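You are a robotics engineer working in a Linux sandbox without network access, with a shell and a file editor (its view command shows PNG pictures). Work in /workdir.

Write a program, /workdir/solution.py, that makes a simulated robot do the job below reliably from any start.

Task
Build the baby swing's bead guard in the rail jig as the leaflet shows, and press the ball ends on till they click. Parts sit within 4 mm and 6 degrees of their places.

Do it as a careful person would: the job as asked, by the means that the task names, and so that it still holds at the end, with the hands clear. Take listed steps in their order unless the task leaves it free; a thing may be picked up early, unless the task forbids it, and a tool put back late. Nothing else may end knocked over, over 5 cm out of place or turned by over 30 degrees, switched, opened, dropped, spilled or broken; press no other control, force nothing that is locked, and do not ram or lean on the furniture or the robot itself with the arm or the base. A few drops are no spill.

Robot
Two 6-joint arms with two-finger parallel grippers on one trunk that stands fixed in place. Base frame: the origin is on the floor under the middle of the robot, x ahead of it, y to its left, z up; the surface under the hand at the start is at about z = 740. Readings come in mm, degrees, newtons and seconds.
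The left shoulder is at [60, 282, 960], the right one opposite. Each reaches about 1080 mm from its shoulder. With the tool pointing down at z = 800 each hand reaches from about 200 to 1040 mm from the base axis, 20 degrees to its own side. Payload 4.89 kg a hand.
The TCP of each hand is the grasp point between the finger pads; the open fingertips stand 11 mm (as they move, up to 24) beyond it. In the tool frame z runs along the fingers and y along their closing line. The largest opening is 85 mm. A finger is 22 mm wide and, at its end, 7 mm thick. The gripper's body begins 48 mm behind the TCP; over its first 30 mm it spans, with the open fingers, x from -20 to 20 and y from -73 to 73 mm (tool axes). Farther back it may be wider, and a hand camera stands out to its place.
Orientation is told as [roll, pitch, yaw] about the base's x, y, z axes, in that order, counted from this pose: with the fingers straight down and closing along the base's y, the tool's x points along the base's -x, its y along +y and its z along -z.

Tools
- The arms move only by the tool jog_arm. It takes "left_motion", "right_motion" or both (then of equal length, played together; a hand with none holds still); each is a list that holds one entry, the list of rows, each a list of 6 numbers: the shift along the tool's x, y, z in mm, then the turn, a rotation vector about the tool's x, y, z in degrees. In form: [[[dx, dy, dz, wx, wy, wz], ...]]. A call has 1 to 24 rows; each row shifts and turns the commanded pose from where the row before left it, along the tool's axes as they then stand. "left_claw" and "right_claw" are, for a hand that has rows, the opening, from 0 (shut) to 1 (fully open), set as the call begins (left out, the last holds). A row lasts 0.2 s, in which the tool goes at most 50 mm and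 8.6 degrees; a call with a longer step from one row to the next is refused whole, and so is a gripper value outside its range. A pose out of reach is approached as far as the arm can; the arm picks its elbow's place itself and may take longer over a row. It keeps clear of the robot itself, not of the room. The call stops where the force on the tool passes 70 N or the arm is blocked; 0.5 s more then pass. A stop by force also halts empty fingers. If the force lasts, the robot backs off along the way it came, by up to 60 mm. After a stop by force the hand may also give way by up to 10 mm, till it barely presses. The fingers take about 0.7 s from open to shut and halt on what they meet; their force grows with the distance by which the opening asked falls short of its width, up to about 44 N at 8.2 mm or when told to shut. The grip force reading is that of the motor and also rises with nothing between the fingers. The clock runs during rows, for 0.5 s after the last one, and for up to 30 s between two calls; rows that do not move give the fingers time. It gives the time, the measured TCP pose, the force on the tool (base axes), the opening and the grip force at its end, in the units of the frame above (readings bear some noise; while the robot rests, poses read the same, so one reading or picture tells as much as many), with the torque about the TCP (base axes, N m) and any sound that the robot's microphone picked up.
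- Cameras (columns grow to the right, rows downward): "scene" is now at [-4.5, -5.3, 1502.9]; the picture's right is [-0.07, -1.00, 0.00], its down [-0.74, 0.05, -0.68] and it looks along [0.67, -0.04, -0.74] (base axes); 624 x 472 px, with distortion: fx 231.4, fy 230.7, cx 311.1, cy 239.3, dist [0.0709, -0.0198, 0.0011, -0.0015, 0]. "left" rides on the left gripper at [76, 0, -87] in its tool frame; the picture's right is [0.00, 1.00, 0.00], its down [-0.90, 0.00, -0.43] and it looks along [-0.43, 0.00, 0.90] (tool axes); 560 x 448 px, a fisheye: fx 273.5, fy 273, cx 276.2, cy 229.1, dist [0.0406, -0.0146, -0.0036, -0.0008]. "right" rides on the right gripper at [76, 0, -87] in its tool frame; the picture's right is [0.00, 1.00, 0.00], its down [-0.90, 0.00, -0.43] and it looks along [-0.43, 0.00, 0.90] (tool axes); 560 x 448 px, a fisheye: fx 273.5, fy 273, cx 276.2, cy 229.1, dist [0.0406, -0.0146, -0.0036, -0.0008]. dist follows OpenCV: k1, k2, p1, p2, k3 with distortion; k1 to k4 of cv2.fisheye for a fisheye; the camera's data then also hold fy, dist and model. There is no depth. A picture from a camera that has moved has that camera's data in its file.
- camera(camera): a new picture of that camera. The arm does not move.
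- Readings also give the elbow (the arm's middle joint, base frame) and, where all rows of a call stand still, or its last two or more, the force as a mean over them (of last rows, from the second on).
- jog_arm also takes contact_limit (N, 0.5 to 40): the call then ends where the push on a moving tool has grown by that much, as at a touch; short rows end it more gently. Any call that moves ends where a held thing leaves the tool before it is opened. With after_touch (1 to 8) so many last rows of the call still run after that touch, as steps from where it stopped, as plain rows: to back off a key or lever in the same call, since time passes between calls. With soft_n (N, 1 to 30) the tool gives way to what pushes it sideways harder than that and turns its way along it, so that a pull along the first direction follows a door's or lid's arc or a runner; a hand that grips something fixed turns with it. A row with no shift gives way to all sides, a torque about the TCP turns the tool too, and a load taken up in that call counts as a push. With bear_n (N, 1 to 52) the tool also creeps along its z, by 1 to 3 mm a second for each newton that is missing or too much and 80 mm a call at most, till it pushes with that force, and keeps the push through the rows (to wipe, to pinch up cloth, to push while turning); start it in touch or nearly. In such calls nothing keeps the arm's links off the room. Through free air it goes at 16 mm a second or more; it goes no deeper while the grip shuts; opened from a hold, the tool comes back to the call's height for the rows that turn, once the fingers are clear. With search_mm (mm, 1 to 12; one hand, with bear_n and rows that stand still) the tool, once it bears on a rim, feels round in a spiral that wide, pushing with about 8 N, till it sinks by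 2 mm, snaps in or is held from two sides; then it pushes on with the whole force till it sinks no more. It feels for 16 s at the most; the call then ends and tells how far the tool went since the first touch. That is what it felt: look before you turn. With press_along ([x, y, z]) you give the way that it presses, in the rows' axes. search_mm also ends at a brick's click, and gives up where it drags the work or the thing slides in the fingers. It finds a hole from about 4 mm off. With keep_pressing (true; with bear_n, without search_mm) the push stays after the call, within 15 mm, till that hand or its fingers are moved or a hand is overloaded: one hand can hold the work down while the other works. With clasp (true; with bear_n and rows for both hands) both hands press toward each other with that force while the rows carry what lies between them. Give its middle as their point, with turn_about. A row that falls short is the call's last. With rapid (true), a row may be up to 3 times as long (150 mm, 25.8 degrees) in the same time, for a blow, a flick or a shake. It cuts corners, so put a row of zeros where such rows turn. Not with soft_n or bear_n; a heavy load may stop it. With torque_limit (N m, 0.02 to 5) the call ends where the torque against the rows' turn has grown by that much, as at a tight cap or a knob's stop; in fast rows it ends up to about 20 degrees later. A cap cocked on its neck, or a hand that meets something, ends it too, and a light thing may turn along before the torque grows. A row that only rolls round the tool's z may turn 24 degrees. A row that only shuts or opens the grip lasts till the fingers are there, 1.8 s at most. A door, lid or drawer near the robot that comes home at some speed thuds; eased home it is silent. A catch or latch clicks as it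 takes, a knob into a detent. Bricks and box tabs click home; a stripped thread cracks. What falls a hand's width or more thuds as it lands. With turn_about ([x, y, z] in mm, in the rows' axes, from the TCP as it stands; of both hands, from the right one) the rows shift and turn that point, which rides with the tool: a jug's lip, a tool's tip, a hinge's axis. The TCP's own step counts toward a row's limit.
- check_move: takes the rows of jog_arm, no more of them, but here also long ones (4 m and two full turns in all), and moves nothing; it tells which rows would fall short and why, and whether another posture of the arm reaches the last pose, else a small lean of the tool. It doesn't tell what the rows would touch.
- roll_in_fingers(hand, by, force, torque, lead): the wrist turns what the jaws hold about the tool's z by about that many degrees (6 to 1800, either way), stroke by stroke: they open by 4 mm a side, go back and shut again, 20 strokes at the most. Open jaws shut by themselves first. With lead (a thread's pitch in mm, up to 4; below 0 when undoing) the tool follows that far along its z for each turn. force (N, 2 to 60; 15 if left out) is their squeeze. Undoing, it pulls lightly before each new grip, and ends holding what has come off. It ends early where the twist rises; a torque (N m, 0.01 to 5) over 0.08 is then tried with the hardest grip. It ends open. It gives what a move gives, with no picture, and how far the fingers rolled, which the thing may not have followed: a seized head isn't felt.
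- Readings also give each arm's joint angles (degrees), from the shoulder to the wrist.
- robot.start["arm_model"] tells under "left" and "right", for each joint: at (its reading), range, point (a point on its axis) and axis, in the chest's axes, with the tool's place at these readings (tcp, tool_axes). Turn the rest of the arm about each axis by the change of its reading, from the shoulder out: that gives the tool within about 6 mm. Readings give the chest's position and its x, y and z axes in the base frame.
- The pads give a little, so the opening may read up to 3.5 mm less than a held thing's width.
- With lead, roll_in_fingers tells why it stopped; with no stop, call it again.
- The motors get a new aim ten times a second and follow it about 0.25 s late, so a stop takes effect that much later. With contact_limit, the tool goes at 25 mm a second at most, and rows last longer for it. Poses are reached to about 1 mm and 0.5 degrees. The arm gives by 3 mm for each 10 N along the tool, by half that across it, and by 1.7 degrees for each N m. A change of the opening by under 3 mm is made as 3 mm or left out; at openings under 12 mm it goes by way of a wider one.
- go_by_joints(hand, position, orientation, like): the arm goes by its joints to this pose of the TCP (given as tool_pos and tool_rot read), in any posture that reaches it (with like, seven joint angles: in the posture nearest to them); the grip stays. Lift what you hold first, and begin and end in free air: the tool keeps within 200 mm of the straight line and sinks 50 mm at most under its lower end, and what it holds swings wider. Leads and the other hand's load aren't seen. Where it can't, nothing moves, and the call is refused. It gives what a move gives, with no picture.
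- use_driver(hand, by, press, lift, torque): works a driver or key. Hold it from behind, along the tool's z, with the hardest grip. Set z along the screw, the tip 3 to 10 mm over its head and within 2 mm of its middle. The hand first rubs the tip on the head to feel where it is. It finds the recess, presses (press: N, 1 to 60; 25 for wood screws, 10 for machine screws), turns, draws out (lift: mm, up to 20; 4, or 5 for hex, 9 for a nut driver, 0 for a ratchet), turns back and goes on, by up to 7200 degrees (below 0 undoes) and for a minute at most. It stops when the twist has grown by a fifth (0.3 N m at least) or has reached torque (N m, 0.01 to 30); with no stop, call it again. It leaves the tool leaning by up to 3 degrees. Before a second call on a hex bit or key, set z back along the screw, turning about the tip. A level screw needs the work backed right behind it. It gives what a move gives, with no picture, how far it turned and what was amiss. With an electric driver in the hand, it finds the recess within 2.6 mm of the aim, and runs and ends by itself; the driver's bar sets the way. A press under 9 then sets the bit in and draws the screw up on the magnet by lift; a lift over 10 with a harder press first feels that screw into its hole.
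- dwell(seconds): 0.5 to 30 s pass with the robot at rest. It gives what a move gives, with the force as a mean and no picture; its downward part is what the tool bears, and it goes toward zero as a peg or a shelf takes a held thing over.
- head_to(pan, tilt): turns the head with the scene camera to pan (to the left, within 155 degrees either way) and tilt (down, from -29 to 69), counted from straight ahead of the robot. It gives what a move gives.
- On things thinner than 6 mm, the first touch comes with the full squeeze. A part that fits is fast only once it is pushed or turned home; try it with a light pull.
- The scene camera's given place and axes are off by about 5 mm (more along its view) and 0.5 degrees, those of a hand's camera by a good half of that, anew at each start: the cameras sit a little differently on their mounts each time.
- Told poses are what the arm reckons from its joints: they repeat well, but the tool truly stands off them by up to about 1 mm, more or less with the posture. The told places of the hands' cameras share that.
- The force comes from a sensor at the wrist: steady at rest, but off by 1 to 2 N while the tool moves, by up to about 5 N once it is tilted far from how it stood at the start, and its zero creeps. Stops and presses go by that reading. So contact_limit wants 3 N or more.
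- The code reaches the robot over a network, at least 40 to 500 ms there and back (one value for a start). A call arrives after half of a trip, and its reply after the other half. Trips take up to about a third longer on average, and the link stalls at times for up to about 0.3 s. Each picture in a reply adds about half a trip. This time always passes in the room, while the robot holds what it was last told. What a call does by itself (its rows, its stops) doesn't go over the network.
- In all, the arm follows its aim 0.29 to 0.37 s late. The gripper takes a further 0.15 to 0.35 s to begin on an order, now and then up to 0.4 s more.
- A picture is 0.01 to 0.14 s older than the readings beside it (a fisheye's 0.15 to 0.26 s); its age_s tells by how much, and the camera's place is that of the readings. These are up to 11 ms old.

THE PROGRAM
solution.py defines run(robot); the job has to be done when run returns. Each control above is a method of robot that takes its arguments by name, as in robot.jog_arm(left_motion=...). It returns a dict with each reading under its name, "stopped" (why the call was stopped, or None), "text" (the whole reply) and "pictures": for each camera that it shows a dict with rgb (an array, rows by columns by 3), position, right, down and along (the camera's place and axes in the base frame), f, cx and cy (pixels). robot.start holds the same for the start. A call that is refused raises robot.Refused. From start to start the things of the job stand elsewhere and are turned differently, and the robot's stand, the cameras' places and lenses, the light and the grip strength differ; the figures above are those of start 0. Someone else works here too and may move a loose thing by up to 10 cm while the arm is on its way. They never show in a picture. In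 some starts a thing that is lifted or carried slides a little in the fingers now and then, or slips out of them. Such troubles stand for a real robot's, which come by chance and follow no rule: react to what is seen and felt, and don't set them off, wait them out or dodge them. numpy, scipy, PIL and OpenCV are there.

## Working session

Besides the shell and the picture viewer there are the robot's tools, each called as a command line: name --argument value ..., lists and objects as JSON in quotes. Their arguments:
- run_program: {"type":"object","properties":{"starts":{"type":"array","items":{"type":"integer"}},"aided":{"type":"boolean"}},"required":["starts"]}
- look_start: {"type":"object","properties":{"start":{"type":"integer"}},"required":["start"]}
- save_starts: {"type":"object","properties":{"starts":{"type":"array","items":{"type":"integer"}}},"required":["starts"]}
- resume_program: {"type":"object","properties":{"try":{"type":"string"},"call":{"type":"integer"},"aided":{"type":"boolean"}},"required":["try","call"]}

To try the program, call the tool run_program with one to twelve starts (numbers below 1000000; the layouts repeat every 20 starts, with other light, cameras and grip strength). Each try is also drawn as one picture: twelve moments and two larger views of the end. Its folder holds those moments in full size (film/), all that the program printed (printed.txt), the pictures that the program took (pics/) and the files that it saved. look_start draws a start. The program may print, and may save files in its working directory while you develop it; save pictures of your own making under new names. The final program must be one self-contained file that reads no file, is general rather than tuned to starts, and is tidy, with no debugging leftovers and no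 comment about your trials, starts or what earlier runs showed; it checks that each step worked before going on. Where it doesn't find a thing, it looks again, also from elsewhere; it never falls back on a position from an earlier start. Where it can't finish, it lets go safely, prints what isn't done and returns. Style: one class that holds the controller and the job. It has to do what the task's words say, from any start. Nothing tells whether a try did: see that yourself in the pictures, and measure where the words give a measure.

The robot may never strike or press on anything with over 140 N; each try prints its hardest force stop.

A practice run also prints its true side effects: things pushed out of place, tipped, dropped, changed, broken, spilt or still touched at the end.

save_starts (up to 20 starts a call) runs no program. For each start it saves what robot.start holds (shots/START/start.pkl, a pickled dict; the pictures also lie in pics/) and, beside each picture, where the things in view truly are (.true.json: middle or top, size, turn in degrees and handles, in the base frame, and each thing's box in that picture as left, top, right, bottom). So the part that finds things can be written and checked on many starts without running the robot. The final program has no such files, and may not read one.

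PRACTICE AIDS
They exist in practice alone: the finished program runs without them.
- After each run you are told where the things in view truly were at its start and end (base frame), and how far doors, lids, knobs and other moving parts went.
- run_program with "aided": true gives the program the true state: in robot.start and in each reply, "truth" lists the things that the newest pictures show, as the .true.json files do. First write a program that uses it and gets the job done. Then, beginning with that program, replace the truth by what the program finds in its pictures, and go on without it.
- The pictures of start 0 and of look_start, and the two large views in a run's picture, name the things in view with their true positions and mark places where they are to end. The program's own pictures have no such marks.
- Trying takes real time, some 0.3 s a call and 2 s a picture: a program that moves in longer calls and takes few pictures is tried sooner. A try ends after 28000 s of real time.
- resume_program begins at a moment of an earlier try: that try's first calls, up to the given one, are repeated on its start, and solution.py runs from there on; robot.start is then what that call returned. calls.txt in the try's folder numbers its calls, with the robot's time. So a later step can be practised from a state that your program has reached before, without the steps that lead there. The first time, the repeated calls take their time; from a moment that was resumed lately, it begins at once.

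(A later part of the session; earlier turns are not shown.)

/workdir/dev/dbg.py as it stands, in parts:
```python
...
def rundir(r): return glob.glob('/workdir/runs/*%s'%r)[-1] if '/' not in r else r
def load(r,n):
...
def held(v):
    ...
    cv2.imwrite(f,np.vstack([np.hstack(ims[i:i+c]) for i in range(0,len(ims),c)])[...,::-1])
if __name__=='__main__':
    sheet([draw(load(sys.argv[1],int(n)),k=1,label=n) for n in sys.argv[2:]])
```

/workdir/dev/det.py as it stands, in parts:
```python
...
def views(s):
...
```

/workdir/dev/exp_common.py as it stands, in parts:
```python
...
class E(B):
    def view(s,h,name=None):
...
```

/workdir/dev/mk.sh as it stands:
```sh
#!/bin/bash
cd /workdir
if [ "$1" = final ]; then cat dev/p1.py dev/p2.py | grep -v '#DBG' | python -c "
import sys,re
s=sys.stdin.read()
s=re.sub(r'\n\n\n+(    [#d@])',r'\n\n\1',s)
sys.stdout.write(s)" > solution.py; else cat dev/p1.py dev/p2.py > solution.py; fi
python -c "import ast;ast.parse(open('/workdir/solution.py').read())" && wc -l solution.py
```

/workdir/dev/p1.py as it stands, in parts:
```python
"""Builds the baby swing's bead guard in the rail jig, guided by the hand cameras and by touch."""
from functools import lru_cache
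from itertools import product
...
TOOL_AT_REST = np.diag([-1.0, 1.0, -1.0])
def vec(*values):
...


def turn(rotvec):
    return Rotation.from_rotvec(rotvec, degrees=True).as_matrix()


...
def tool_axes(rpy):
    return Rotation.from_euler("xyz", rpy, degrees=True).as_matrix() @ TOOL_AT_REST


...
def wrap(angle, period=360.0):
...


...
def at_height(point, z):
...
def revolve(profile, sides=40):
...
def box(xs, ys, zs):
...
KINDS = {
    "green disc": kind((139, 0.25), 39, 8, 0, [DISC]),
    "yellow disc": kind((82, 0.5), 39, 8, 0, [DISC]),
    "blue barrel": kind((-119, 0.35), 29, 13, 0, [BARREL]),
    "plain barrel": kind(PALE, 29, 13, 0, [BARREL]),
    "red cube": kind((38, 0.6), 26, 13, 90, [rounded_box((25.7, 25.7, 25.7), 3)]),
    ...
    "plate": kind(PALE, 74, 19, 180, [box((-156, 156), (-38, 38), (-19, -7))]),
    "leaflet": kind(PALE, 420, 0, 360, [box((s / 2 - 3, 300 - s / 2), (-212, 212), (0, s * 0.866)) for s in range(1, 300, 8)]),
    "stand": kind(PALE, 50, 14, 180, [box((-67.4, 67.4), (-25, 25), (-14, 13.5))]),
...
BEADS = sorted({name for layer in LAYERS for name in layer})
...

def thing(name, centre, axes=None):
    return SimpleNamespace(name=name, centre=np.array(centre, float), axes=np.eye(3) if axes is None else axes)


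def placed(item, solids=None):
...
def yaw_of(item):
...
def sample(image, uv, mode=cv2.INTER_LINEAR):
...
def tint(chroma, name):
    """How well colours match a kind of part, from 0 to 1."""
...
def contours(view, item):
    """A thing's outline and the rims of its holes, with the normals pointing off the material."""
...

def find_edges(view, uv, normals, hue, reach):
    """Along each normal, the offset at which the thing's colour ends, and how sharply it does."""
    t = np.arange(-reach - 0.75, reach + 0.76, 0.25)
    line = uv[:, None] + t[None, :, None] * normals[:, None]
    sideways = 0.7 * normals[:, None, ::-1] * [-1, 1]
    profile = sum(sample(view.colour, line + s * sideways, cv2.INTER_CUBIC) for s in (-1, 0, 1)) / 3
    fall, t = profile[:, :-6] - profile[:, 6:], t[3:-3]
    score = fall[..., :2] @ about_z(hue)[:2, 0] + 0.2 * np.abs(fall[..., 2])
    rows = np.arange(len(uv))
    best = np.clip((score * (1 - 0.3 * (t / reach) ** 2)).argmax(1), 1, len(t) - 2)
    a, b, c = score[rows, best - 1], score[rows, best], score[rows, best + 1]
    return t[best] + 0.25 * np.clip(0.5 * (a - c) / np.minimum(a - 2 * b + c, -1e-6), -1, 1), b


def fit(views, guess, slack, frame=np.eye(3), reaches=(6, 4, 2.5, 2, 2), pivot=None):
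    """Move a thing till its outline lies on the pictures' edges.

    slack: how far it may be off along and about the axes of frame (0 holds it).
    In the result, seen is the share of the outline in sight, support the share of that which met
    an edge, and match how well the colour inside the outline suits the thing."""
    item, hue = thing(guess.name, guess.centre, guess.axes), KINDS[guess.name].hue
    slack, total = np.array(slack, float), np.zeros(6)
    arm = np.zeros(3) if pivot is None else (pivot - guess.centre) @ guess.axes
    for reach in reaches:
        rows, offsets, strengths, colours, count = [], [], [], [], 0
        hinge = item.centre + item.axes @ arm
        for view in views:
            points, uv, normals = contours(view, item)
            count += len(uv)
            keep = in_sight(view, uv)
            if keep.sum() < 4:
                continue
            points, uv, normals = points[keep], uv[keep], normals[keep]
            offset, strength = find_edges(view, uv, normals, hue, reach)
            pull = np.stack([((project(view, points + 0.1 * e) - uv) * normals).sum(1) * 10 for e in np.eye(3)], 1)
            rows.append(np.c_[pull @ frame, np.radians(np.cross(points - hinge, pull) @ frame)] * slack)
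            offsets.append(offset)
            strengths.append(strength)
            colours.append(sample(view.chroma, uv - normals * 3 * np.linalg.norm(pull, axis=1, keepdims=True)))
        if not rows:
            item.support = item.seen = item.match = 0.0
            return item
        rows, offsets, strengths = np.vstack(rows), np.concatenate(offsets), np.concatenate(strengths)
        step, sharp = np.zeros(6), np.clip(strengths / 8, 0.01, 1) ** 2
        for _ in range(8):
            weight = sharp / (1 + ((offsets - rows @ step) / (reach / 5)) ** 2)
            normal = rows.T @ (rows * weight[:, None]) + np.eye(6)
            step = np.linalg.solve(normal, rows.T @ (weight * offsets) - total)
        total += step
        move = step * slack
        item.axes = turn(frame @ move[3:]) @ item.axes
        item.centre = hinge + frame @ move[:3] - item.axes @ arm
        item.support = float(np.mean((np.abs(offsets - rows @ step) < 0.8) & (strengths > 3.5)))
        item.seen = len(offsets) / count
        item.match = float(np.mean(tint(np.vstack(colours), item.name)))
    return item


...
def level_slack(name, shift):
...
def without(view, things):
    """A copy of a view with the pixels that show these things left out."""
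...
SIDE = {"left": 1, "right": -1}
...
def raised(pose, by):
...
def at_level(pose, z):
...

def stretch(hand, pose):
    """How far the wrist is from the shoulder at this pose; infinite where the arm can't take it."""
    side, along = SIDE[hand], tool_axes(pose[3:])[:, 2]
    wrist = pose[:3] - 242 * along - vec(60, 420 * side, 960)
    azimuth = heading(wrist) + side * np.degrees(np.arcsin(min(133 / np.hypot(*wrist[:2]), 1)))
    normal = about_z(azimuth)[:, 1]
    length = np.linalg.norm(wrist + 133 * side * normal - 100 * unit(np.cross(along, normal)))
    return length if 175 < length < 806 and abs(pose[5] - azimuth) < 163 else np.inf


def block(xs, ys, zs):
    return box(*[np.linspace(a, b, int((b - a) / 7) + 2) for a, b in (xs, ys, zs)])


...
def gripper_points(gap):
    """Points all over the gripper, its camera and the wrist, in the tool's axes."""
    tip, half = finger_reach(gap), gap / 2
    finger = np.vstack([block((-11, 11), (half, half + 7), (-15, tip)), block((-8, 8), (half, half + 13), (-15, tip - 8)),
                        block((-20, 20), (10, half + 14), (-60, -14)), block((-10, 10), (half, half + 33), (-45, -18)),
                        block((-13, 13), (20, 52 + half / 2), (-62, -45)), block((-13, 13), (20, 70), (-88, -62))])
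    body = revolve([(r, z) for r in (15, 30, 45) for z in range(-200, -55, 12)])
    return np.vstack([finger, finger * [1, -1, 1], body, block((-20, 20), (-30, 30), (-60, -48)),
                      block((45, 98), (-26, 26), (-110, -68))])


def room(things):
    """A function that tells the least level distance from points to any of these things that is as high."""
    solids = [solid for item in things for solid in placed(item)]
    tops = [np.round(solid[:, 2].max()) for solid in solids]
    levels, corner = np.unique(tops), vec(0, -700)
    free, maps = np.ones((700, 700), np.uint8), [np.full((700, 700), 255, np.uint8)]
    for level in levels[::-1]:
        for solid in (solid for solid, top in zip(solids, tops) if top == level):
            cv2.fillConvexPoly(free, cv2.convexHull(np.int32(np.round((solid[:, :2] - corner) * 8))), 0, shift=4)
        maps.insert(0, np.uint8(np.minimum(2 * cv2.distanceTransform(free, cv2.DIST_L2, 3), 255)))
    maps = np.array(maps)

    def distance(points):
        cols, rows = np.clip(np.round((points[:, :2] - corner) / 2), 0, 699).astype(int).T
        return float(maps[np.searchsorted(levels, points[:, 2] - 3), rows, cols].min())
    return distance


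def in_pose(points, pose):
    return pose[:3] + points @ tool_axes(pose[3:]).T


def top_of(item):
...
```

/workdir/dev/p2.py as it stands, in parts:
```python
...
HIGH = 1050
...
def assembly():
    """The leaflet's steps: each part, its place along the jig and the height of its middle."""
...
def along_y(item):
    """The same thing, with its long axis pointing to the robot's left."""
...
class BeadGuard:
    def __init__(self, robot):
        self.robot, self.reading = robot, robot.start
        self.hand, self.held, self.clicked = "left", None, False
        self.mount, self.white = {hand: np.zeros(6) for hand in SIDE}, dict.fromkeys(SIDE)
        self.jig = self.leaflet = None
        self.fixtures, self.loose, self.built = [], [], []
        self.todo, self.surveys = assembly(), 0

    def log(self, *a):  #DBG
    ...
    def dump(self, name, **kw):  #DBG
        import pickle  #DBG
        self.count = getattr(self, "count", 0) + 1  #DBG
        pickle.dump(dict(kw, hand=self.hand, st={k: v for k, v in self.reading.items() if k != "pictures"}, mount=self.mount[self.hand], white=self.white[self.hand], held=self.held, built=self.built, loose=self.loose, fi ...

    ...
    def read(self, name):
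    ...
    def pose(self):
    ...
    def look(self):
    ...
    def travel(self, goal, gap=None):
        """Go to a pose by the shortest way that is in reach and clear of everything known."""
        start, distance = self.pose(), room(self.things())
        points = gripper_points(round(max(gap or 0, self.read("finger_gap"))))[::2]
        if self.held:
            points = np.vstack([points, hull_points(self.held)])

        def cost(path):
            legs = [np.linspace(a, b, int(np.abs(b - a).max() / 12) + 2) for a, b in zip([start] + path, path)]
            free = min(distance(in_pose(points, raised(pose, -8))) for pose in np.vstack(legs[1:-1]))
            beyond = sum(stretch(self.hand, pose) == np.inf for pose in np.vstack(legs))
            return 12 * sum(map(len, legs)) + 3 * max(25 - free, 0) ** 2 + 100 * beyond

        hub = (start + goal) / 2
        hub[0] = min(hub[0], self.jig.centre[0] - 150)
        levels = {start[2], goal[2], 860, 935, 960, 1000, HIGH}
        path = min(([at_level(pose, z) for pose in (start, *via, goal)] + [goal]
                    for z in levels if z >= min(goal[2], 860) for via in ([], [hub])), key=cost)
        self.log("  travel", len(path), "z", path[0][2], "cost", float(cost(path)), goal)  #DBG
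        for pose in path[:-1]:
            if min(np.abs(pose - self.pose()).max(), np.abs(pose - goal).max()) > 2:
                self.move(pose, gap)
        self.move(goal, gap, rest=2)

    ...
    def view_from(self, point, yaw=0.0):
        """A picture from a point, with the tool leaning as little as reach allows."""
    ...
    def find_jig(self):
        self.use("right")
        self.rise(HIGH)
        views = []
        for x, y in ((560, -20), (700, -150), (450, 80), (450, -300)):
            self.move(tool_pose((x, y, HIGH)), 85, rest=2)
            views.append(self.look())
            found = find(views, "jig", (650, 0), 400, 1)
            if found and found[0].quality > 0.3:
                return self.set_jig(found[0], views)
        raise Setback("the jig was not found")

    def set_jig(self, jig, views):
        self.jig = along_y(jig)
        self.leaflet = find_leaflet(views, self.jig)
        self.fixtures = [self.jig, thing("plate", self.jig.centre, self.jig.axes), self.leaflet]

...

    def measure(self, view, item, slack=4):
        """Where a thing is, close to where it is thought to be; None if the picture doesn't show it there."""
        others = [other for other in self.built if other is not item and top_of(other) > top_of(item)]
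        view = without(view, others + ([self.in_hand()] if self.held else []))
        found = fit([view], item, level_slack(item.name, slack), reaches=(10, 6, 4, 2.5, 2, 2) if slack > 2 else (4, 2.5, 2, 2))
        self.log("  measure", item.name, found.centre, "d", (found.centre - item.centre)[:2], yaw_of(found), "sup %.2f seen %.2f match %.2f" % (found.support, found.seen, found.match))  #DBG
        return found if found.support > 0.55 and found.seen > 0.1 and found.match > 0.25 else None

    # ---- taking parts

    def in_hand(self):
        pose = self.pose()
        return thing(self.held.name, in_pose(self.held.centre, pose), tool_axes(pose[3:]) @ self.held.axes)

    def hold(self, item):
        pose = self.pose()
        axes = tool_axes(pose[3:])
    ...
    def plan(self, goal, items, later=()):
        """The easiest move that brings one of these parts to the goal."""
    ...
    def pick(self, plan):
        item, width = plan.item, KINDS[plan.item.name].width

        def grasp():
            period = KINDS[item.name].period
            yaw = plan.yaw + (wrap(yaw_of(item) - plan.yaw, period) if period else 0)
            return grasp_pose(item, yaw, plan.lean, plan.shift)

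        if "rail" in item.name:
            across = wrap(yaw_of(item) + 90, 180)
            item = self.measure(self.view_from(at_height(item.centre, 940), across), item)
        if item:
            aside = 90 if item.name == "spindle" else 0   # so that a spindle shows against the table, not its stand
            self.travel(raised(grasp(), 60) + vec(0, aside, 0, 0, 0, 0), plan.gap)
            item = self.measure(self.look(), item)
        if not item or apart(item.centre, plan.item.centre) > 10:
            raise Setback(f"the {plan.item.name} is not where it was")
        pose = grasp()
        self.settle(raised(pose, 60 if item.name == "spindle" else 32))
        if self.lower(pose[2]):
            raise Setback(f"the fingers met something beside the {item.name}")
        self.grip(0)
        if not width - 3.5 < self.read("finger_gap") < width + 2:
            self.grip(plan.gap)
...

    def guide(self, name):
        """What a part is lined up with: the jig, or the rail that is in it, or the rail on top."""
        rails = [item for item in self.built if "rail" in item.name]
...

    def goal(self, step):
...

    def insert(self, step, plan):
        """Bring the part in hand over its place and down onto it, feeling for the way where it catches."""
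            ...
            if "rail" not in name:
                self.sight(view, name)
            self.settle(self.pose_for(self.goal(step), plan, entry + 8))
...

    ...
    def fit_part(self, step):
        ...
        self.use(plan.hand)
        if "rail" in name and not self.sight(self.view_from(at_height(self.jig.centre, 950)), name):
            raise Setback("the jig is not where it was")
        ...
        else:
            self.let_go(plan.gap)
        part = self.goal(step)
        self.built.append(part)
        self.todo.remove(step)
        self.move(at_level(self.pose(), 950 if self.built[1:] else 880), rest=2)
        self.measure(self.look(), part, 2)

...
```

```bash
cd /workdir; python - <<'E'
s=open('dev/p1.py').read()
def rep(a,b):
    global s
    assert s.count(a)==1,(s.count(a),a)
    s=s.replace(a,b)
rep('''    return Rotation.from_rotvec(rotvec, degrees=True).as_matrix()
''','''    return cv2.Rodrigues(np.radians(np.asarray(rotvec, float)))[0]
''')
rep('''    return Rotation.from_euler("xyz", rpy, degrees=True).as_matrix() @ TOOL_AT_REST
''','''    return turn([0, 0, rpy[2]]) @ turn([0, rpy[1], 0]) @ turn([rpy[0], 0, 0]) @ TOOL_AT_REST
''')
rep("[box((s / 2 - 3, 300 - s / 2), (-212, 212), (0, s * 0.866)) for s in range(1, 300, 8)]","[np.vstack([box((0, 300), (-212, 212), [0]), box([150], (-212, 212), [260])])]")
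rep('''def thing(name, centre, axes=None):
    return SimpleNamespace(name=name, centre=np.array(centre, float), axes=np.eye(3) if axes is None else axes)
''','''class Thing:
    def __init__(self, name, centre, axes=np.eye(3)):
        self.name, self.centre, self.axes = name, np.array(centre, float), axes


def carried(item, old, new):
    """Where a thing comes to be if it moves along with another."""
    change = new.axes @ old.axes.T
    return Thing(item.name, new.centre + change @ (item.centre - old.centre), change @ item.axes)
''')
rep('''def fit(views, guess, slack, frame=np.eye(3), reaches=(6, 4, 2.5, 2, 2), pivot=None):''','''def fit(views, guess, slack, frame=np.eye(3), reaches=(6, 4, 2.5, 2, 2), pivot=None, riders=()):''')
rep('''    slack: how far it may be off along and about the axes of frame (0 holds it).
''','''    slack: how far it may be off along and about the axes of frame (0 holds it).
    riders: further pairs of a view and a thing that moves along with this one.
''')
rep('''    item, hue = thing(guess.name, guess.centre, guess.axes), KINDS[guess.name].hue
''','''    item = Thing(guess.name, guess.centre, guess.axes)
''')
rep('''        for view in views:
            points, uv, normals = contours(view, item)
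''','''        for view, part in [(view, guess) for view in views] + list(riders):
            points, uv, normals = contours(view, carried(part, guess, item))
''')
rep("find_edges(view, uv, normals, hue, reach)\n            pull","find_edges(view, uv, normals, KINDS[part.name].hue, reach)\n            pull")
rep('''            colours.append(sample(view.chroma, uv - normals * 3 * np.linalg.norm(pull, axis=1, keepdims=True)))
''','''            inside = uv - normals * 3 * np.linalg.norm(pull, axis=1, keepdims=True)
            colours.append(tint(sample(view.chroma, inside), part.name))
''')
rep("float(np.mean(tint(np.vstack(colours), item.name)))","float(np.mean(np.concatenate(colours)))")
i=s.index('def stretch'); j=s.index('def block')
s=s[:i]+'''def stretch(hand, pose):
    """How far the wrist is from the shoulder at this pose; infinite where the arm can't take it."""
    side, (ax, ay, az) = SIDE[hand], tool_axes(pose[3:])[:, 2]
    x, y, z = pose[:3] - vec(60 + 242 * ax, 420 * side + 242 * ay, 960 + 242 * az)
    azimuth = math.atan2(y, x) + side * math.asin(min(133 / math.hypot(x, y), 1))
    nx, ny = -math.sin(azimuth), math.cos(azimuth)
    link = vec(az * ny, -az * nx, ay * nx - ax * ny)
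    length = math.hypot(*vec(x + 133 * side * nx, y + 133 * side * ny, z) + 100 * link / math.hypot(*link))
    return length if 175 < length < 806 and abs(pose[5] - math.degrees(azimuth)) < 163 else np.inf


'''+s[j:]
rep("from functools import","import math\nfrom functools import")
i=s.index('def room'); j=s.index('def in_pose')
s=s[:i]+'''def off_leaflet(leaflet, points):
    """The least level distance from points to the leaflet, which stands like a tent."""
    x, y, z = ((points - leaflet.centre) @ leaflet.axes).T
    depth = 150 - 0.577 * (z - 3)
    return np.hypot(np.maximum(np.abs(x - 150) - depth, 0), np.maximum(np.abs(y) - 212, 0))[depth > 0].min(initial=255)


def room(things):
    """A function that tells the least level distance from points to any of these things that is as high."""
    leaflets = [item for item in things if item.name == "leaflet"]
    solids = [solid for item in things if item not in leaflets for solid in placed(item)]
    tops = [np.round(solid[:, 2].max()) for solid in solids]
    levels, corner = np.unique(tops), vec(100, -650)
    free, maps = np.ones((650, 550), np.uint8), [np.full((650, 550), 255, np.uint8)]
    for level in levels[::-1]:
        for solid in (solid for solid, top in zip(solids, tops) if top == level):
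            cv2.fillConvexPoly(free, cv2.convexHull(np.int32(np.round((solid[:, :2] - corner) * 8))), 0, shift=4)
        maps.insert(0, cv2.convertScaleAbs(cv2.distanceTransform(free, cv2.DIST_L2, 3), alpha=2))
    maps = np.array(maps)

    def distance(points):
        cols, rows = np.clip(np.round((points[:, :2] - corner) / 2), 0, (549, 649)).astype(int).T
        least = float(maps[np.searchsorted(levels, points[:, 2] - 3), rows, cols].min())
        return min([least] + [off_leaflet(leaflet, points) for leaflet in leaflets])
    return distance


'''+s[j:]
rep('''    body = revolve([(r, z) for r in (15, 30, 45) for z in range(-200, -55, 12)])
    return np.vstack([finger, finger * [1, -1, 1], body, block((-20, 20), (-30, 30), (-60, -48)),
                      block((45, 98), (-26, 26), (-110, -68))])
''','''    body = revolve([(45, z) for z in (-200, -160, -120, -90, -56)] + [(30, -56), (15, -56)])
    return np.vstack([finger, finger * [1, -1, 1], body, block((-20, 20), (-30, 30), (-48, -48)),
                      block((45, 98), (-26, 26), (-110, -68))])
''')
rep('''    return box(*[np.linspace(a, b, int((b - a) / 7) + 2) for a, b in (xs, ys, zs)])
''','''    """Points all over the faces of a box."""
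    points = box(*[np.linspace(a, b, int((b - a) / 9) + 2) for a, b in (xs, ys, zs)])
    return np.unique(points[((points == points.min(0)) | (points == points.max(0))).any(1)], axis=0)
''')
import re
s=re.sub(r'\bthing\(',r'Thing(',s)
open('dev/p1.py','w').write(s)

s=open('dev/p2.py').read()
s=re.sub(r'\bthing\(',r'Thing(',s)
i=s.index('        def cost(path):'); j=s.index('        self.log("  travel"')
s=s[:i]+'''        def length(path):
            return sum(np.abs(b - a).max() for a, b in zip([start] + path, path))

        def trouble(path):
            legs = [np.linspace(a, b, int(np.abs(b - a).max() / 12) + 2) for a, b in zip([start] + path, path)]
            free = min(distance(in_pose(points, raised(pose, -8))) for pose in np.vstack(legs[1:-1]))
            return 3 * max(25 - free, 0) ** 2 + 100 * sum(stretch(self.hand, pose) == np.inf for pose in np.vstack(legs))

        hub = (start + goal) / 2
        hub[0] = min(hub[0], self.jig.centre[0] - 150)
        ways = [[at_level(pose, z) for pose in (start, *via, goal)] + [goal]
                for z in {start[2], goal[2], 860, 935, 960, 1000, HIGH} if z >= min(goal[2], 860) for via in ([], [hub])]
        least = np.inf
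        for way in sorted(ways, key=length):
            if length(way) < least and (cost := length(way) + trouble(way)) < least:
                least, path = cost, way
'''+s[j:]
rep('float(cost(path))','float(least - length(path))')
rep('''self.read("finger_gap"))))[::2]''','''self.read("finger_gap"))))''')
i=s.index('    def measure('); j=s.index('    # ---- taking parts')
s=s[:i]+'''    def unhidden(self, view, item):
        """A view without what stands before a thing."""
        others = [other for other in self.built if other is not item and top_of(other) > top_of(item)]
        return without(view, others + ([self.in_hand()] if self.held else []))

    def measure(self, views, item, slack=4):
        """Where a thing is, close to where it is thought to be; None if the pictures don't show it there."""
        found = fit([self.unhidden(view, item) for view in views], item, level_slack(item.name, slack),
                    reaches=(10, 6, 4, 2.5, 2, 2) if slack > 2 else (4, 2.5, 2, 2))
        self.log("  measure", item.name, found.centre, "d", (found.centre - item.centre)[:2], yaw_of(found), "sup %.2f seen %.2f match %.2f" % (found.support, found.seen, found.match))  #DBG
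        least = 0.35 if item.name == "spindle" else 0.55
        return found if found.support > least and found.seen > 0.1 and found.match > 0.25 else None

    def sight(self, view):
        """Measure where the work stands, with the hand that is about to add to it."""
        parts = [item for item in self.built if item.name not in BEADS] + [item for item in self.built if item.name in BEADS][-3:]
        riders = [(self.unhidden(view, item), item) for item in parts or [self.jig]]
        found = fit([], self.jig, [2, 2, 0, 0, 0, 0.5], reaches=(5, 3, 2, 2), riders=riders)
        self.log("  sight", found.centre, yaw_of(found), "sup %.2f seen %.2f" % (found.support, found.seen))  #DBG
        if found.support > 0.45:
            self.work = found
        return found.support > 0.45

'''+s[j:]
rep('''        self.jig = along_y(jig)
''','''        self.work = self.jig = along_y(jig)
''')
rep("self.jig = self.leaflet = None","self.jig = self.work = self.leaflet = None")
i=s.index('        if "rail" in item.name:\n            across'); j=s.index('        if not item or apart')
s=s[:i]+'''        views = []
        if "rail" in item.name:   # from the side, both of its ends show
            views.append(self.view_from(at_height(item.centre, 940), wrap(yaw_of(item) + 90, 180)))
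        if item.name == "spindle":   # from the side, it shows against the table rather than its stand
            self.travel(raised(grasp(), 60) + vec(0, 90, 0, 0, 0, 0), plan.gap)
            views.append(self.look())
        self.travel(raised(grasp(), 60), plan.gap)
        item = self.measure(views + [self.look()], item, 2 if item.name == "spindle" else 4)
'''+s[j:]
i=s.index('    def guide('); j=s.index('    def insert(')
s=s[:i]+'''    def goal(self, step, base=None):
        (name, along, z), base = step, base or self.work
        return Thing(name, at_height(base.centre + along * base.axes[:, 0], z), base.axes)

'''+s[j:]
rep("self.sight(view, name)","self.sight(view)")
rep("at_height(self.jig.centre, 950)), name):","at_height(self.jig.centre, 950))):")
rep("part = self.goal(step)\n","part = self.goal(step, self.jig)\n")
rep("self.measure(self.look(), part, 2)","self.measure([self.look()], part, 2)")
rep('''pickle.dump(dict(kw, hand''','''t = lambda o: o and dict(vars(o))  #DBG
        pickle.dump(dict(kw, hand''')
rep("held=self.held, built=self.built, loose=self.loose, fixtures=self.fixtures, jig=self.jig)","held=t(self.held), built=list(map(t, self.built)), loose=list(map(t, self.loose)), fixtures=list(map(t, self.fixtures)), jig=t(self.jig))")
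open('dev/p2.py','w').write(s)
s=open('dev/dbg.py').read()
s=re.sub(r'\bthing\(',r'Thing(',s)
s=s.replace("    v.rgb=","""    T=lambda o:o and (Thing(o['name'],o['centre'],o['axes']) if isinstance(o,dict) else Thing(o.name,o.centre,o.axes))
    for k in('held','jig'): d[k]=T(d[k])
    for k in('built','loose','fixtures'): d[k]=[T(o) for o in d[k]]
    v.rgb=""")
s=s.replace("if __name__","""def guard(v):
    d=v.d; b=BeadGuard(SimpleNamespace(start=d['st'])); b.hand=d['hand']; b.log=lambda *a:None
    for k in('held','jig','built','loose','fixtures'): setattr(b,k,d[k])
    b.work=b.jig; b.leaflet=b.fixtures[2] if b.fixtures else None; b.todo=b.todo[len(b.built):]; return b
def nviews(r): return len(glob.glob(rundir(r)+'/v*.pkl'))
if __name__""")
open('dev/dbg.py','w').write(s)
E
dev/mk.sh; python dev/t2.py 6 16 17; cat > dev/t3.py <<'E'
from dbg import *
import time
for r in ('017_start0','017_start1','017_start2'):
    for n in range(22,nviews(r)+1):
        v=load(r,n); b=guard(v)
        if b.held and b.built and v.tcp[2]>880:
            b.built=[b.goal(st,b.jig) for st in assembly()[:len(b.built)]]
            t0=time.time(); b.sight(v); tr=[t for t in v.d['truth'] if 'dark' in t['name']][0]
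            print(r[-1],n,b.hand[0],b.held.name,b.work.centre[:2].round(1),round(yaw_of(b.work),1),'%.2f'%b.work.support,tr['centre'][:2],'%.2fs'%(time.time()-t0))
E
cd dev; python t3.py
```

```text
1056 solution.py
6 20 4 MOVE plain barrel 21 165 pale r l c22 y-89/-90 l0 s20 g38; 7s
16 20 4 7s
17 20 4 red cu l c29 y-56/-0 l12 s0 g40; 7s
0 29 r spindle [750.4 -18.9] 89.8 0.67 [750.0, -20.0] 0.01s
0 32 r spindle [750.5 -19. ] 89.8 0.73 [750.0, -20.0] 0.02s
0 35 r spindle [750.7 -19.5] 89.9 0.80 [750.0, -20.0] 0.02s
0 39 l green disc [750.9 -19.4] 89.9 0.63 [750.0, -19.0] 0.03s
0 43 l blue barrel [750.8 -19.3] 90.0 0.82 [750.0, -19.0] 0.03s
0 47 r green disc [750.9 -18.9] 89.8 0.72 [750.0, -19.0] 0.04s
1 29 l spindle [600.6  79.6] 90.0 0.75 [600.0, 79.0] 0.01s
1 32 l spindle [600.4  80.2] 90.2 0.75 [600.0, 80.0] 0.02s
1 35 l spindle [600.5  80. ] 90.1 0.77 [600.0, 80.0] 0.02s
1 39 l green disc [600.7  79.4] 90.0 0.68 [600.0, 80.0] 0.03s
1 43 l blue barrel [600.6  79.7] 90.1 0.69 [600.0, 80.0] 0.03s
1 47 l green disc [600.2  79.5] 90.3 0.74 [600.0, 80.0] 0.04s
1 51 l plain barrel [600.6  79.4] 90.1 0.73 [600.0, 80.0] 0.04s
1 55 r yellow disc [599.6  80.1] 90.1 0.66 [600.0, 80.0] 0.04s
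2 29 r spindle [599.4  79.7] 89.7 0.73 [600.0, 79.0] 0.01s
2 32 l spindle [600.3  79.7] 90.0 0.72 [600.0, 80.0] 0.02s
2 35 r spindle [599.6  79.1] 90.0 0.75 [600.0, 80.0] 0.02s
2 39 r green disc [599.5  79.1] 90.0 0.77 [600.0, 79.0] 0.03s
2 43 l blue barrel [600.   78.7] 90.2 0.77 [600.0, 79.0] 0.03s
2 47 l green disc [600.3  79.2] 90.1 0.78 [600.0, 79.0] 0.04s
2 51 l plain barrel [600.1  79.1] 89.9 0.77 [600.0, 79.0] 0.04s
2 55 l yellow disc [599.8  79. ] 89.9 0.73 [600.0, 79.0] 0.05s
2 59 l plain barrel [600.   79.1] 90.0 0.68 [600.0, 79.0] 0.05s
```

run_program --starts '[3,4,5,6,7,11]' --aided true

```text
start 3: the program ran to its end; ended at 683 s after 459 calls; force stops 0; side effects: none; picture: runs/018_start3/film.png
truly, at the start (base frame, mm): dark bottom rail middle [510.0, -130.0, 753.0], turned 76.0 degrees; green disc bead middle [392.0, -199.0, 748.0], turned -83.0 degrees; blue barrel bead middle [713.0, -424.0, 753.0], turned 167.0 degrees; green disc bead middle [416.0, -67.0, 748.0], turned 82.0 degrees; plain barrel bead middle [440.0, 62.0, 753.0], turned -13.0 degrees; yellow disc bead middle [603.0, 121.0, 748.0], turned 94.0 degrees; plain barrel bead middle [721.0, 132.0, 753.0], turned 82.0 degrees; red cube bead middle [754.0, 215.0, 753.0], turned 84.0 degrees; plain barrel bead middle [501.0, 171.0, 753.0], turned 21.0 degrees; red cube bead middle [384.0, 97.0, 753.0], turned -162.0 degrees; blue barrel bead middle [458.0, -464.0, 753.0], turned -140.0 degrees; red cube bead middle [499.0, 35.0, 753.0], turned 23.0 degrees; blue barrel bead middle [504.0, -358.0, 753.0], turned -109.0 degrees; pale top rail middle [706.0, -95.0, 750.0], turned -84.0 degrees; guard spindle middle [594.0, -338.0, 821.0], turned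 -73.0 degrees; guard spindle middle [637.0, -325.0, 821.0], turned -73.0 degrees
truly, at the end (base frame, mm): dark bottom rail middle [600.0, -119.0, 765.0], turned 90.0 degrees; green disc bead middle [599.0, -39.0, 786.0], turned -72.0 degrees; blue barrel bead middle [600.0, -39.0, 859.0], turned 168.0 degrees; green disc bead middle [600.0, -199.0, 786.0], turned 46.0 degrees; plain barrel bead middle [599.0, -119.0, 833.0], turned -40.0 degrees; yellow disc bead middle [600.0, -119.0, 812.0], turned 68.0 degrees; plain barrel bead middle [600.0, -39.0, 807.0], turned 74.0 degrees; red cube bead middle [600.0, -39.0, 833.0], turned 91.0 degrees; plain barrel bead middle [600.0, -200.0, 807.0], turned -12.0 degrees; red cube bead middle [600.0, -200.0, 833.0], turned 179.0 degrees; blue barrel bead middle [600.0, -119.0, 791.0], turned -178.0 degrees; red cube bead middle [600.0, -119.0, 859.0], turned 0.0 degrees; blue barrel bead middle [600.0, -200.0, 859.0], turned -108.0 degrees; pale top rail middle [600.0, -120.0, 882.0], turned -90.0 degrees; guard spindle middle [600.0, -119.0, 830.0], turned -75.0 degrees; guard spindle middle [600.0, -199.0, 830.0], turned -74.0 degrees
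calib 37 [-0.78 -1.07 -4.22  0.05  0.2  -0.05] 0.11
calib 24 [ 4.17 -1.78  1.09 -0.15 -0.1   0.57] 0.08
The bead guard is built.

start 4: the program ran to its end; ended at 911 s after 457 calls; force stops 0; side effects: none; picture: runs/018_start4/film.png
truly, at the start (base frame, mm): dark bottom rail middle [503.0, -173.0, 753.0], turned -71.0 degrees; green disc bead middle [843.0, -258.0, 748.0], turned -107.0 degrees; blue barrel bead middle [672.0, -317.0, 753.0], turned -17.0 degrees; green disc bead middle [602.0, 86.0, 748.0], turned 34.0 degrees; plain barrel bead middle [448.0, 358.0, 753.0], turned -168.0 degrees; yellow disc bead middle [565.0, 7.0, 748.0], turned 145.0 degrees; plain barrel bead middle [745.0, 374.0, 753.0], turned -68.0 degrees; red cube bead middle [800.0, 294.0, 753.0], turned 87.0 degrees; plain barrel bead middle [654.0, 320.0, 753.0], turned -102.0 degrees; red cube bead middle [599.0, 294.0, 753.0], turned 10.0 degrees; blue barrel bead middle [969.0, -250.0, 753.0], turned -79.0 degrees; red cube bead middle [569.0, 207.0, 753.0], turned -164.0 degrees; blue barrel bead middle [519.0, -346.0, 753.0], turned -14.0 degrees; pale top rail middle [803.0, -18.0, 750.0], turned 105.0 degrees; guard spindle middle [733.0, -189.0, 821.0], turned -89.0 degrees; guard spindle middle [778.0, -188.0, 821.0], turned -89.0 degrees
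truly, at the end (base frame, mm): dark bottom rail middle [700.0, 31.0, 765.0], turned -90.0 degrees; green disc bead middle [700.0, -49.0, 786.0], turned -91.0 degrees; blue barrel bead middle [700.0, 31.0, 791.0], turned -34.0 degrees; green disc bead middle [699.0, 111.0, 786.0], turned 5.0 degrees; plain barrel bead middle [701.0, 30.0, 833.0], turned 165.0 degrees; yellow disc bead middle [700.0, 30.0, 812.0], turned 118.0 degrees; plain barrel bead middle [701.0, -49.0, 807.0], turned -114.0 degrees; red cube bead middle [700.0, 111.0, 833.0], turned 90.0 degrees; plain barrel bead middle [700.0, 111.0, 807.0], turned -101.0 degrees; red cube bead middle [700.0, -49.0, 833.0], turned -1.0 degrees; blue barrel bead middle [702.0, -49.0, 859.0], turned -124.0 degrees; red cube bead middle [701.0, 31.0, 859.0], turned -180.0 degrees; blue barrel bead middle [699.0, 111.0, 859.0], turned -13.0 degrees; pale top rail middle [803.0, -18.0, 750.0], turned 105.0 degrees; guard spindle middle [700.0, 31.0, 830.0], turned -90.0 degrees; guard spindle middle [701.0, -49.0, 830.0], turned -57.0 degrees
calib 35 [-0.14  0.23 -1.45 -0.34  0.06  0.04] 0.1
calib 22 [ 0.55  2.43  7.37 -0.15 -0.38  0.31] 0.1
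Setback: the jig is not where it was.
Setback: the jig is not where it was.
Setback: the jig is not where it was.
Setback: the jig is not where it was.
Not done: [('pale rail', 0, 882.0), ('ball', 80, 903.5), ('ball', 0, 903.5), ('ball', -80, 903.5)]

start 5: the program ran to its end; ended at 694 s after 473 calls; force stops 0; side effects: none; picture: runs/018_start5/film.png
truly, at the start (base frame, mm): dark bottom rail middle [530.0, 79.0, 753.0], turned -89.0 degrees; green disc bead middle [390.0, -104.0, 748.0], turned -99.0 degrees; blue barrel bead middle [669.0, -251.0, 753.0], turned -14.0 degrees; green disc bead middle [444.0, 108.0, 748.0], turned -61.0 degrees; plain barrel bead middle [615.0, 332.0, 753.0], turned 39.0 degrees; yellow disc bead middle [508.0, 286.0, 748.0], turned 85.0 degrees; plain barrel bead middle [724.0, 272.0, 753.0], turned 51.0 degrees; red cube bead middle [635.0, 396.0, 753.0], turned 95.0 degrees; plain barrel bead middle [430.0, 397.0, 753.0], turned -80.0 degrees; red cube bead middle [844.0, 330.0, 753.0], turned -39.0 degrees; blue barrel bead middle [876.0, -228.0, 753.0], turned -11.0 degrees; red cube bead middle [585.0, 90.0, 753.0], turned 177.0 degrees; blue barrel bead middle [557.0, -170.0, 753.0], turned 93.0 degrees; pale top rail middle [746.0, 67.0, 750.0], turned -91.0 degrees; guard spindle middle [647.0, -141.0, 821.0], turned -107.0 degrees; guard spindle middle [690.0, -154.0, 821.0], turned -107.0 degrees
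truly, at the end (base frame, mm): dark bottom rail middle [651.0, 80.0, 765.0], turned 90.0 degrees; green disc bead middle [651.0, 160.0, 786.0], turned -136.0 degrees; blue barrel bead middle [651.0, 160.0, 859.0], turned -13.0 degrees; green disc bead middle [651.0, 0.0, 786.0], turned -83.0 degrees; plain barrel bead middle [651.0, 160.0, 807.0], turned 21.0 degrees; yellow disc bead middle [652.0, 80.0, 812.0], turned 44.0 degrees; plain barrel bead middle [651.0, 80.0, 833.0], turned 58.0 degrees; red cube bead middle [652.0, 0.0, 833.0], turned 90.0 degrees; plain barrel bead middle [652.0, 0.0, 807.0], turned -73.0 degrees; red cube bead middle [652.0, 80.0, 859.0], turned 0.0 degrees; blue barrel bead middle [652.0, 0.0, 859.0], turned -55.0 degrees; red cube bead middle [651.0, 160.0, 833.0], turned 178.0 degrees; blue barrel bead middle [651.0, 80.0, 791.0], turned 97.0 degrees; pale top rail middle [651.0, 80.0, 882.0], turned 90.0 degrees; guard spindle middle [651.0, 0.0, 830.0], turned -108.0 degrees; ball end middle [651.0, 80.0, 905.0], turned -143.0 degrees
calib 29 [-0.45  3.52 -0.42 -0.08  0.36  0.06] 0.13
calib 27 [ 0.56 -2.12  1.48 -0.18  0.03  0.39] 0.15
The bead guard is built.

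start 6: the program ran to its end; ended at 755 s after 489 calls; force stops 0; side effects: none; picture: runs/018_start6/film.png
truly, at the start (base frame, mm): dark bottom rail middle [669.0, 58.0, 753.0], turned -91.0 degrees; green disc bead middle [665.0, -270.0, 748.0], turned 153.0 degrees; blue barrel bead middle [1014.0, -267.0, 753.0], turned 63.0 degrees; green disc bead middle [819.0, 357.0, 748.0], turned -43.0 degrees; plain barrel bead middle [600.0, 161.0, 753.0], turned 109.0 degrees; yellow disc bead middle [506.0, 346.0, 748.0], turned -23.0 degrees; plain barrel bead middle [903.0, 404.0, 753.0], turned 30.0 degrees; red cube bead middle [965.0, 372.0, 753.0], turned -169.0 degrees; plain barrel bead middle [805.0, 185.0, 753.0], turned 14.0 degrees; red cube bead middle [598.0, 330.0, 753.0], turned -64.0 degrees; blue barrel bead middle [591.0, -120.0, 753.0], turned -148.0 degrees; red cube bead middle [615.0, 231.0, 753.0], turned 51.0 degrees; blue barrel bead middle [617.0, -43.0, 753.0], turned 168.0 degrees; pale top rail middle [865.0, 87.0, 750.0], turned -88.0 degrees; guard spindle middle [733.0, -172.0, 821.0], turned -87.0 degrees; guard spindle middle [778.0, -169.0, 821.0], turned -87.0 degrees
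truly, at the end (base frame, mm): dark bottom rail middle [749.0, 80.0, 765.0], turned -90.0 degrees; green disc bead middle [749.0, 0.0, 786.0], turned 120.0 degrees; blue barrel bead middle [749.0, 1.0, 859.0], turned 62.0 degrees; green disc bead middle [749.0, 160.0, 786.0], turned -71.0 degrees; plain barrel bead middle [749.0, 160.0, 807.0], turned 105.0 degrees; yellow disc bead middle [749.0, 80.0, 812.0], turned -52.0 degrees; plain barrel bead middle [749.0, 80.0, 833.0], turned 38.0 degrees; red cube bead middle [749.0, 80.0, 859.0], turned -180.0 degrees; plain barrel bead middle [750.0, 0.0, 807.0], turned -23.0 degrees; red cube bead middle [750.0, 161.0, 833.0], turned -91.0 degrees; blue barrel bead middle [750.0, 161.0, 859.0], turned -147.0 degrees; red cube bead middle [749.0, 1.0, 833.0], turned 90.0 degrees; blue barrel bead middle [749.0, 80.0, 791.0], turned 140.0 degrees; pale top rail middle [750.0, 81.0, 882.0], turned 90.0 degrees; guard spindle middle [749.0, 0.0, 830.0], turned -82.0 degrees; guard spindle middle [749.0, 80.0, 830.0], turned -87.0 degrees
calib 28 [ 0.05  2.22  1.34 -0.09 -0.15 -0.14] 0.11
calib 19 [-1.45  1.64  1.52 -0.14  0.19 -0.24] 0.08
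The bead guard is built.

start 7: the program ran to its end; ended at 882 s after 439 calls; force stops 0; side effects: none; picture: runs/018_start7/film.png
truly, at the start (base frame, mm): dark bottom rail middle [513.0, -151.0, 753.0], turned -87.0 degrees; green disc bead middle [695.0, -425.0, 748.0], turned 4.0 degrees; blue barrel bead middle [397.0, -341.0, 753.0], turned -18.0 degrees; green disc bead middle [597.0, 94.0, 748.0], turned 34.0 degrees; plain barrel bead middle [532.0, 101.0, 753.0], turned 176.0 degrees; yellow disc bead middle [422.0, -65.0, 748.0], turned -102.0 degrees; plain barrel bead middle [449.0, 135.0, 753.0], turned 61.0 degrees; red cube bead middle [579.0, 160.0, 753.0], turned 99.0 degrees; plain barrel bead middle [615.0, 241.0, 753.0], turned -8.0 degrees; red cube bead middle [445.0, -185.0, 753.0], turned -170.0 degrees; blue barrel bead middle [371.0, -181.0, 753.0], turned 111.0 degrees; red cube bead middle [664.0, 122.0, 753.0], turned 101.0 degrees; blue barrel bead middle [586.0, -414.0, 753.0], turned 53.0 degrees; pale top rail middle [708.0, -70.0, 750.0], turned -101.0 degrees; guard spindle middle [613.0, -338.0, 821.0], turned -83.0 degrees; guard spindle middle [657.0, -333.0, 821.0], turned -83.0 degrees
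truly, at the end (base frame, mm): dark bottom rail middle [601.0, -120.0, 765.0], turned -90.0 degrees; green disc bead middle [600.0, -39.0, 786.0], turned -24.0 degrees; blue barrel bead middle [601.0, -40.0, 859.0], turned -17.0 degrees; green disc bead middle [601.0, -200.0, 786.0], turned 23.0 degrees; plain barrel bead middle [601.0, -40.0, 807.0], turned 172.0 degrees; yellow disc bead middle [601.0, -120.0, 812.0], turned -134.0 degrees; plain barrel bead middle [601.0, -200.0, 807.0], turned 55.0 degrees; red cube bead middle [601.0, -39.0, 833.0], turned 89.0 degrees; plain barrel bead middle [601.0, -120.0, 833.0], turned -11.0 degrees; red cube bead middle [601.0, -199.0, 833.0], turned 178.0 degrees; blue barrel bead middle [601.0, -120.0, 791.0], turned 108.0 degrees; red cube bead middle [601.0, -119.0, 859.0], turned 90.0 degrees; blue barrel bead middle [601.0, -200.0, 859.0], turned 37.0 degrees; pale top rail middle [601.0, -119.0, 882.0], turned -90.0 degrees; guard spindle middle [601.0, -39.0, 830.0], turned -85.0 degrees; guard spindle middle [601.0, -120.0, 830.0], turned -80.0 degrees
calib 38 [ 1.45 -0.41  0.48 -0.47  0.27 -0.02] 0.08
calib 34 [ 1.74 -3.24 -3.47  0.19  0.2  -0.05] 0.07
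The bead guard is built.

start 11: the program ran to its end; ended at 877 s after 489 calls; force stops 0; side effects: none; picture: runs/018_start11/film.png
truly, at the start (base frame, mm): dark bottom rail middle [427.0, -164.0, 753.0], turned -14.0 degrees; green disc bead middle [559.0, -280.0, 748.0], turned -62.0 degrees; blue barrel bead middle [528.0, -428.0, 753.0], turned -12.0 degrees; green disc bead middle [765.0, 197.0, 748.0], turned 102.0 degrees; plain barrel bead middle [494.0, 108.0, 753.0], turned -163.0 degrees; yellow disc bead middle [395.0, 104.0, 748.0], turned -83.0 degrees; plain barrel bead middle [571.0, 172.0, 753.0], turned 98.0 degrees; red cube bead middle [704.0, 180.0, 753.0], turned -44.0 degrees; plain barrel bead middle [576.0, 114.0, 753.0], turned -106.0 degrees; red cube bead middle [412.0, -67.0, 753.0], turned -102.0 degrees; blue barrel bead middle [480.0, -271.0, 753.0], turned -38.0 degrees; red cube bead middle [511.0, -19.0, 753.0], turned -111.0 degrees; blue barrel bead middle [705.0, -154.0, 753.0], turned -121.0 degrees; pale top rail middle [764.0, -69.0, 750.0], turned -93.0 degrees; guard spindle middle [661.0, -280.0, 821.0], turned -85.0 degrees; guard spindle middle [706.0, -276.0, 821.0], turned -85.0 degrees
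truly, at the end (base frame, mm): dark bottom rail middle [651.0, -69.0, 765.0], turned -90.0 degrees; green disc bead middle [651.0, 10.0, 786.0], turned -88.0 degrees; blue barrel bead middle [651.0, -149.0, 859.0], turned 2.0 degrees; green disc bead middle [651.0, -149.0, 786.0], turned 68.0 degrees; plain barrel bead middle [651.0, 11.0, 807.0], turned -168.0 degrees; yellow disc bead middle [651.0, -70.0, 812.0], turned -105.0 degrees; plain barrel bead middle [651.0, -69.0, 833.0], turned 105.0 degrees; red cube bead middle [652.0, -69.0, 859.0], turned 0.0 degrees; plain barrel bead middle [651.0, -149.0, 807.0], turned -75.0 degrees; red cube bead middle [651.0, 10.0, 833.0], turned -89.0 degrees; blue barrel bead middle [651.0, -70.0, 791.0], turned -25.0 degrees; red cube bead middle [652.0, -149.0, 833.0], turned -91.0 degrees; blue barrel bead middle [651.0, 10.0, 859.0], turned -122.0 degrees; pale top rail middle [652.0, -69.0, 882.0], turned 90.0 degrees; guard spindle middle [651.0, -149.0, 830.0], turned -81.0 degrees; guard spindle middle [651.0, -69.0, 830.0], turned -87.0 degrees
calib 44 [-1.1  -1.25 -0.05  0.09  0.18 -0.2 ] 0.13
calib 27 [-1.56  2.    0.19  0.01  0.26  0.01] 0.11
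The bead guard is built.
```

```bash
cd /workdir; for d in runs/018*; do stat -c '%y %n' $d/solution.py $d/log.txt | cut -c12-19 | tr '\n' ' '; echo $d; done
```

```text
00:49:10 01:22:54 runs/018_start11
00:48:29 01:15:08 runs/018_start3
00:49:06 01:15:59 runs/018_start4
00:48:28 01:17:27 runs/018_start5
00:48:29 01:20:38 runs/018_start6
00:48:28 01:20:32 runs/018_start7
```

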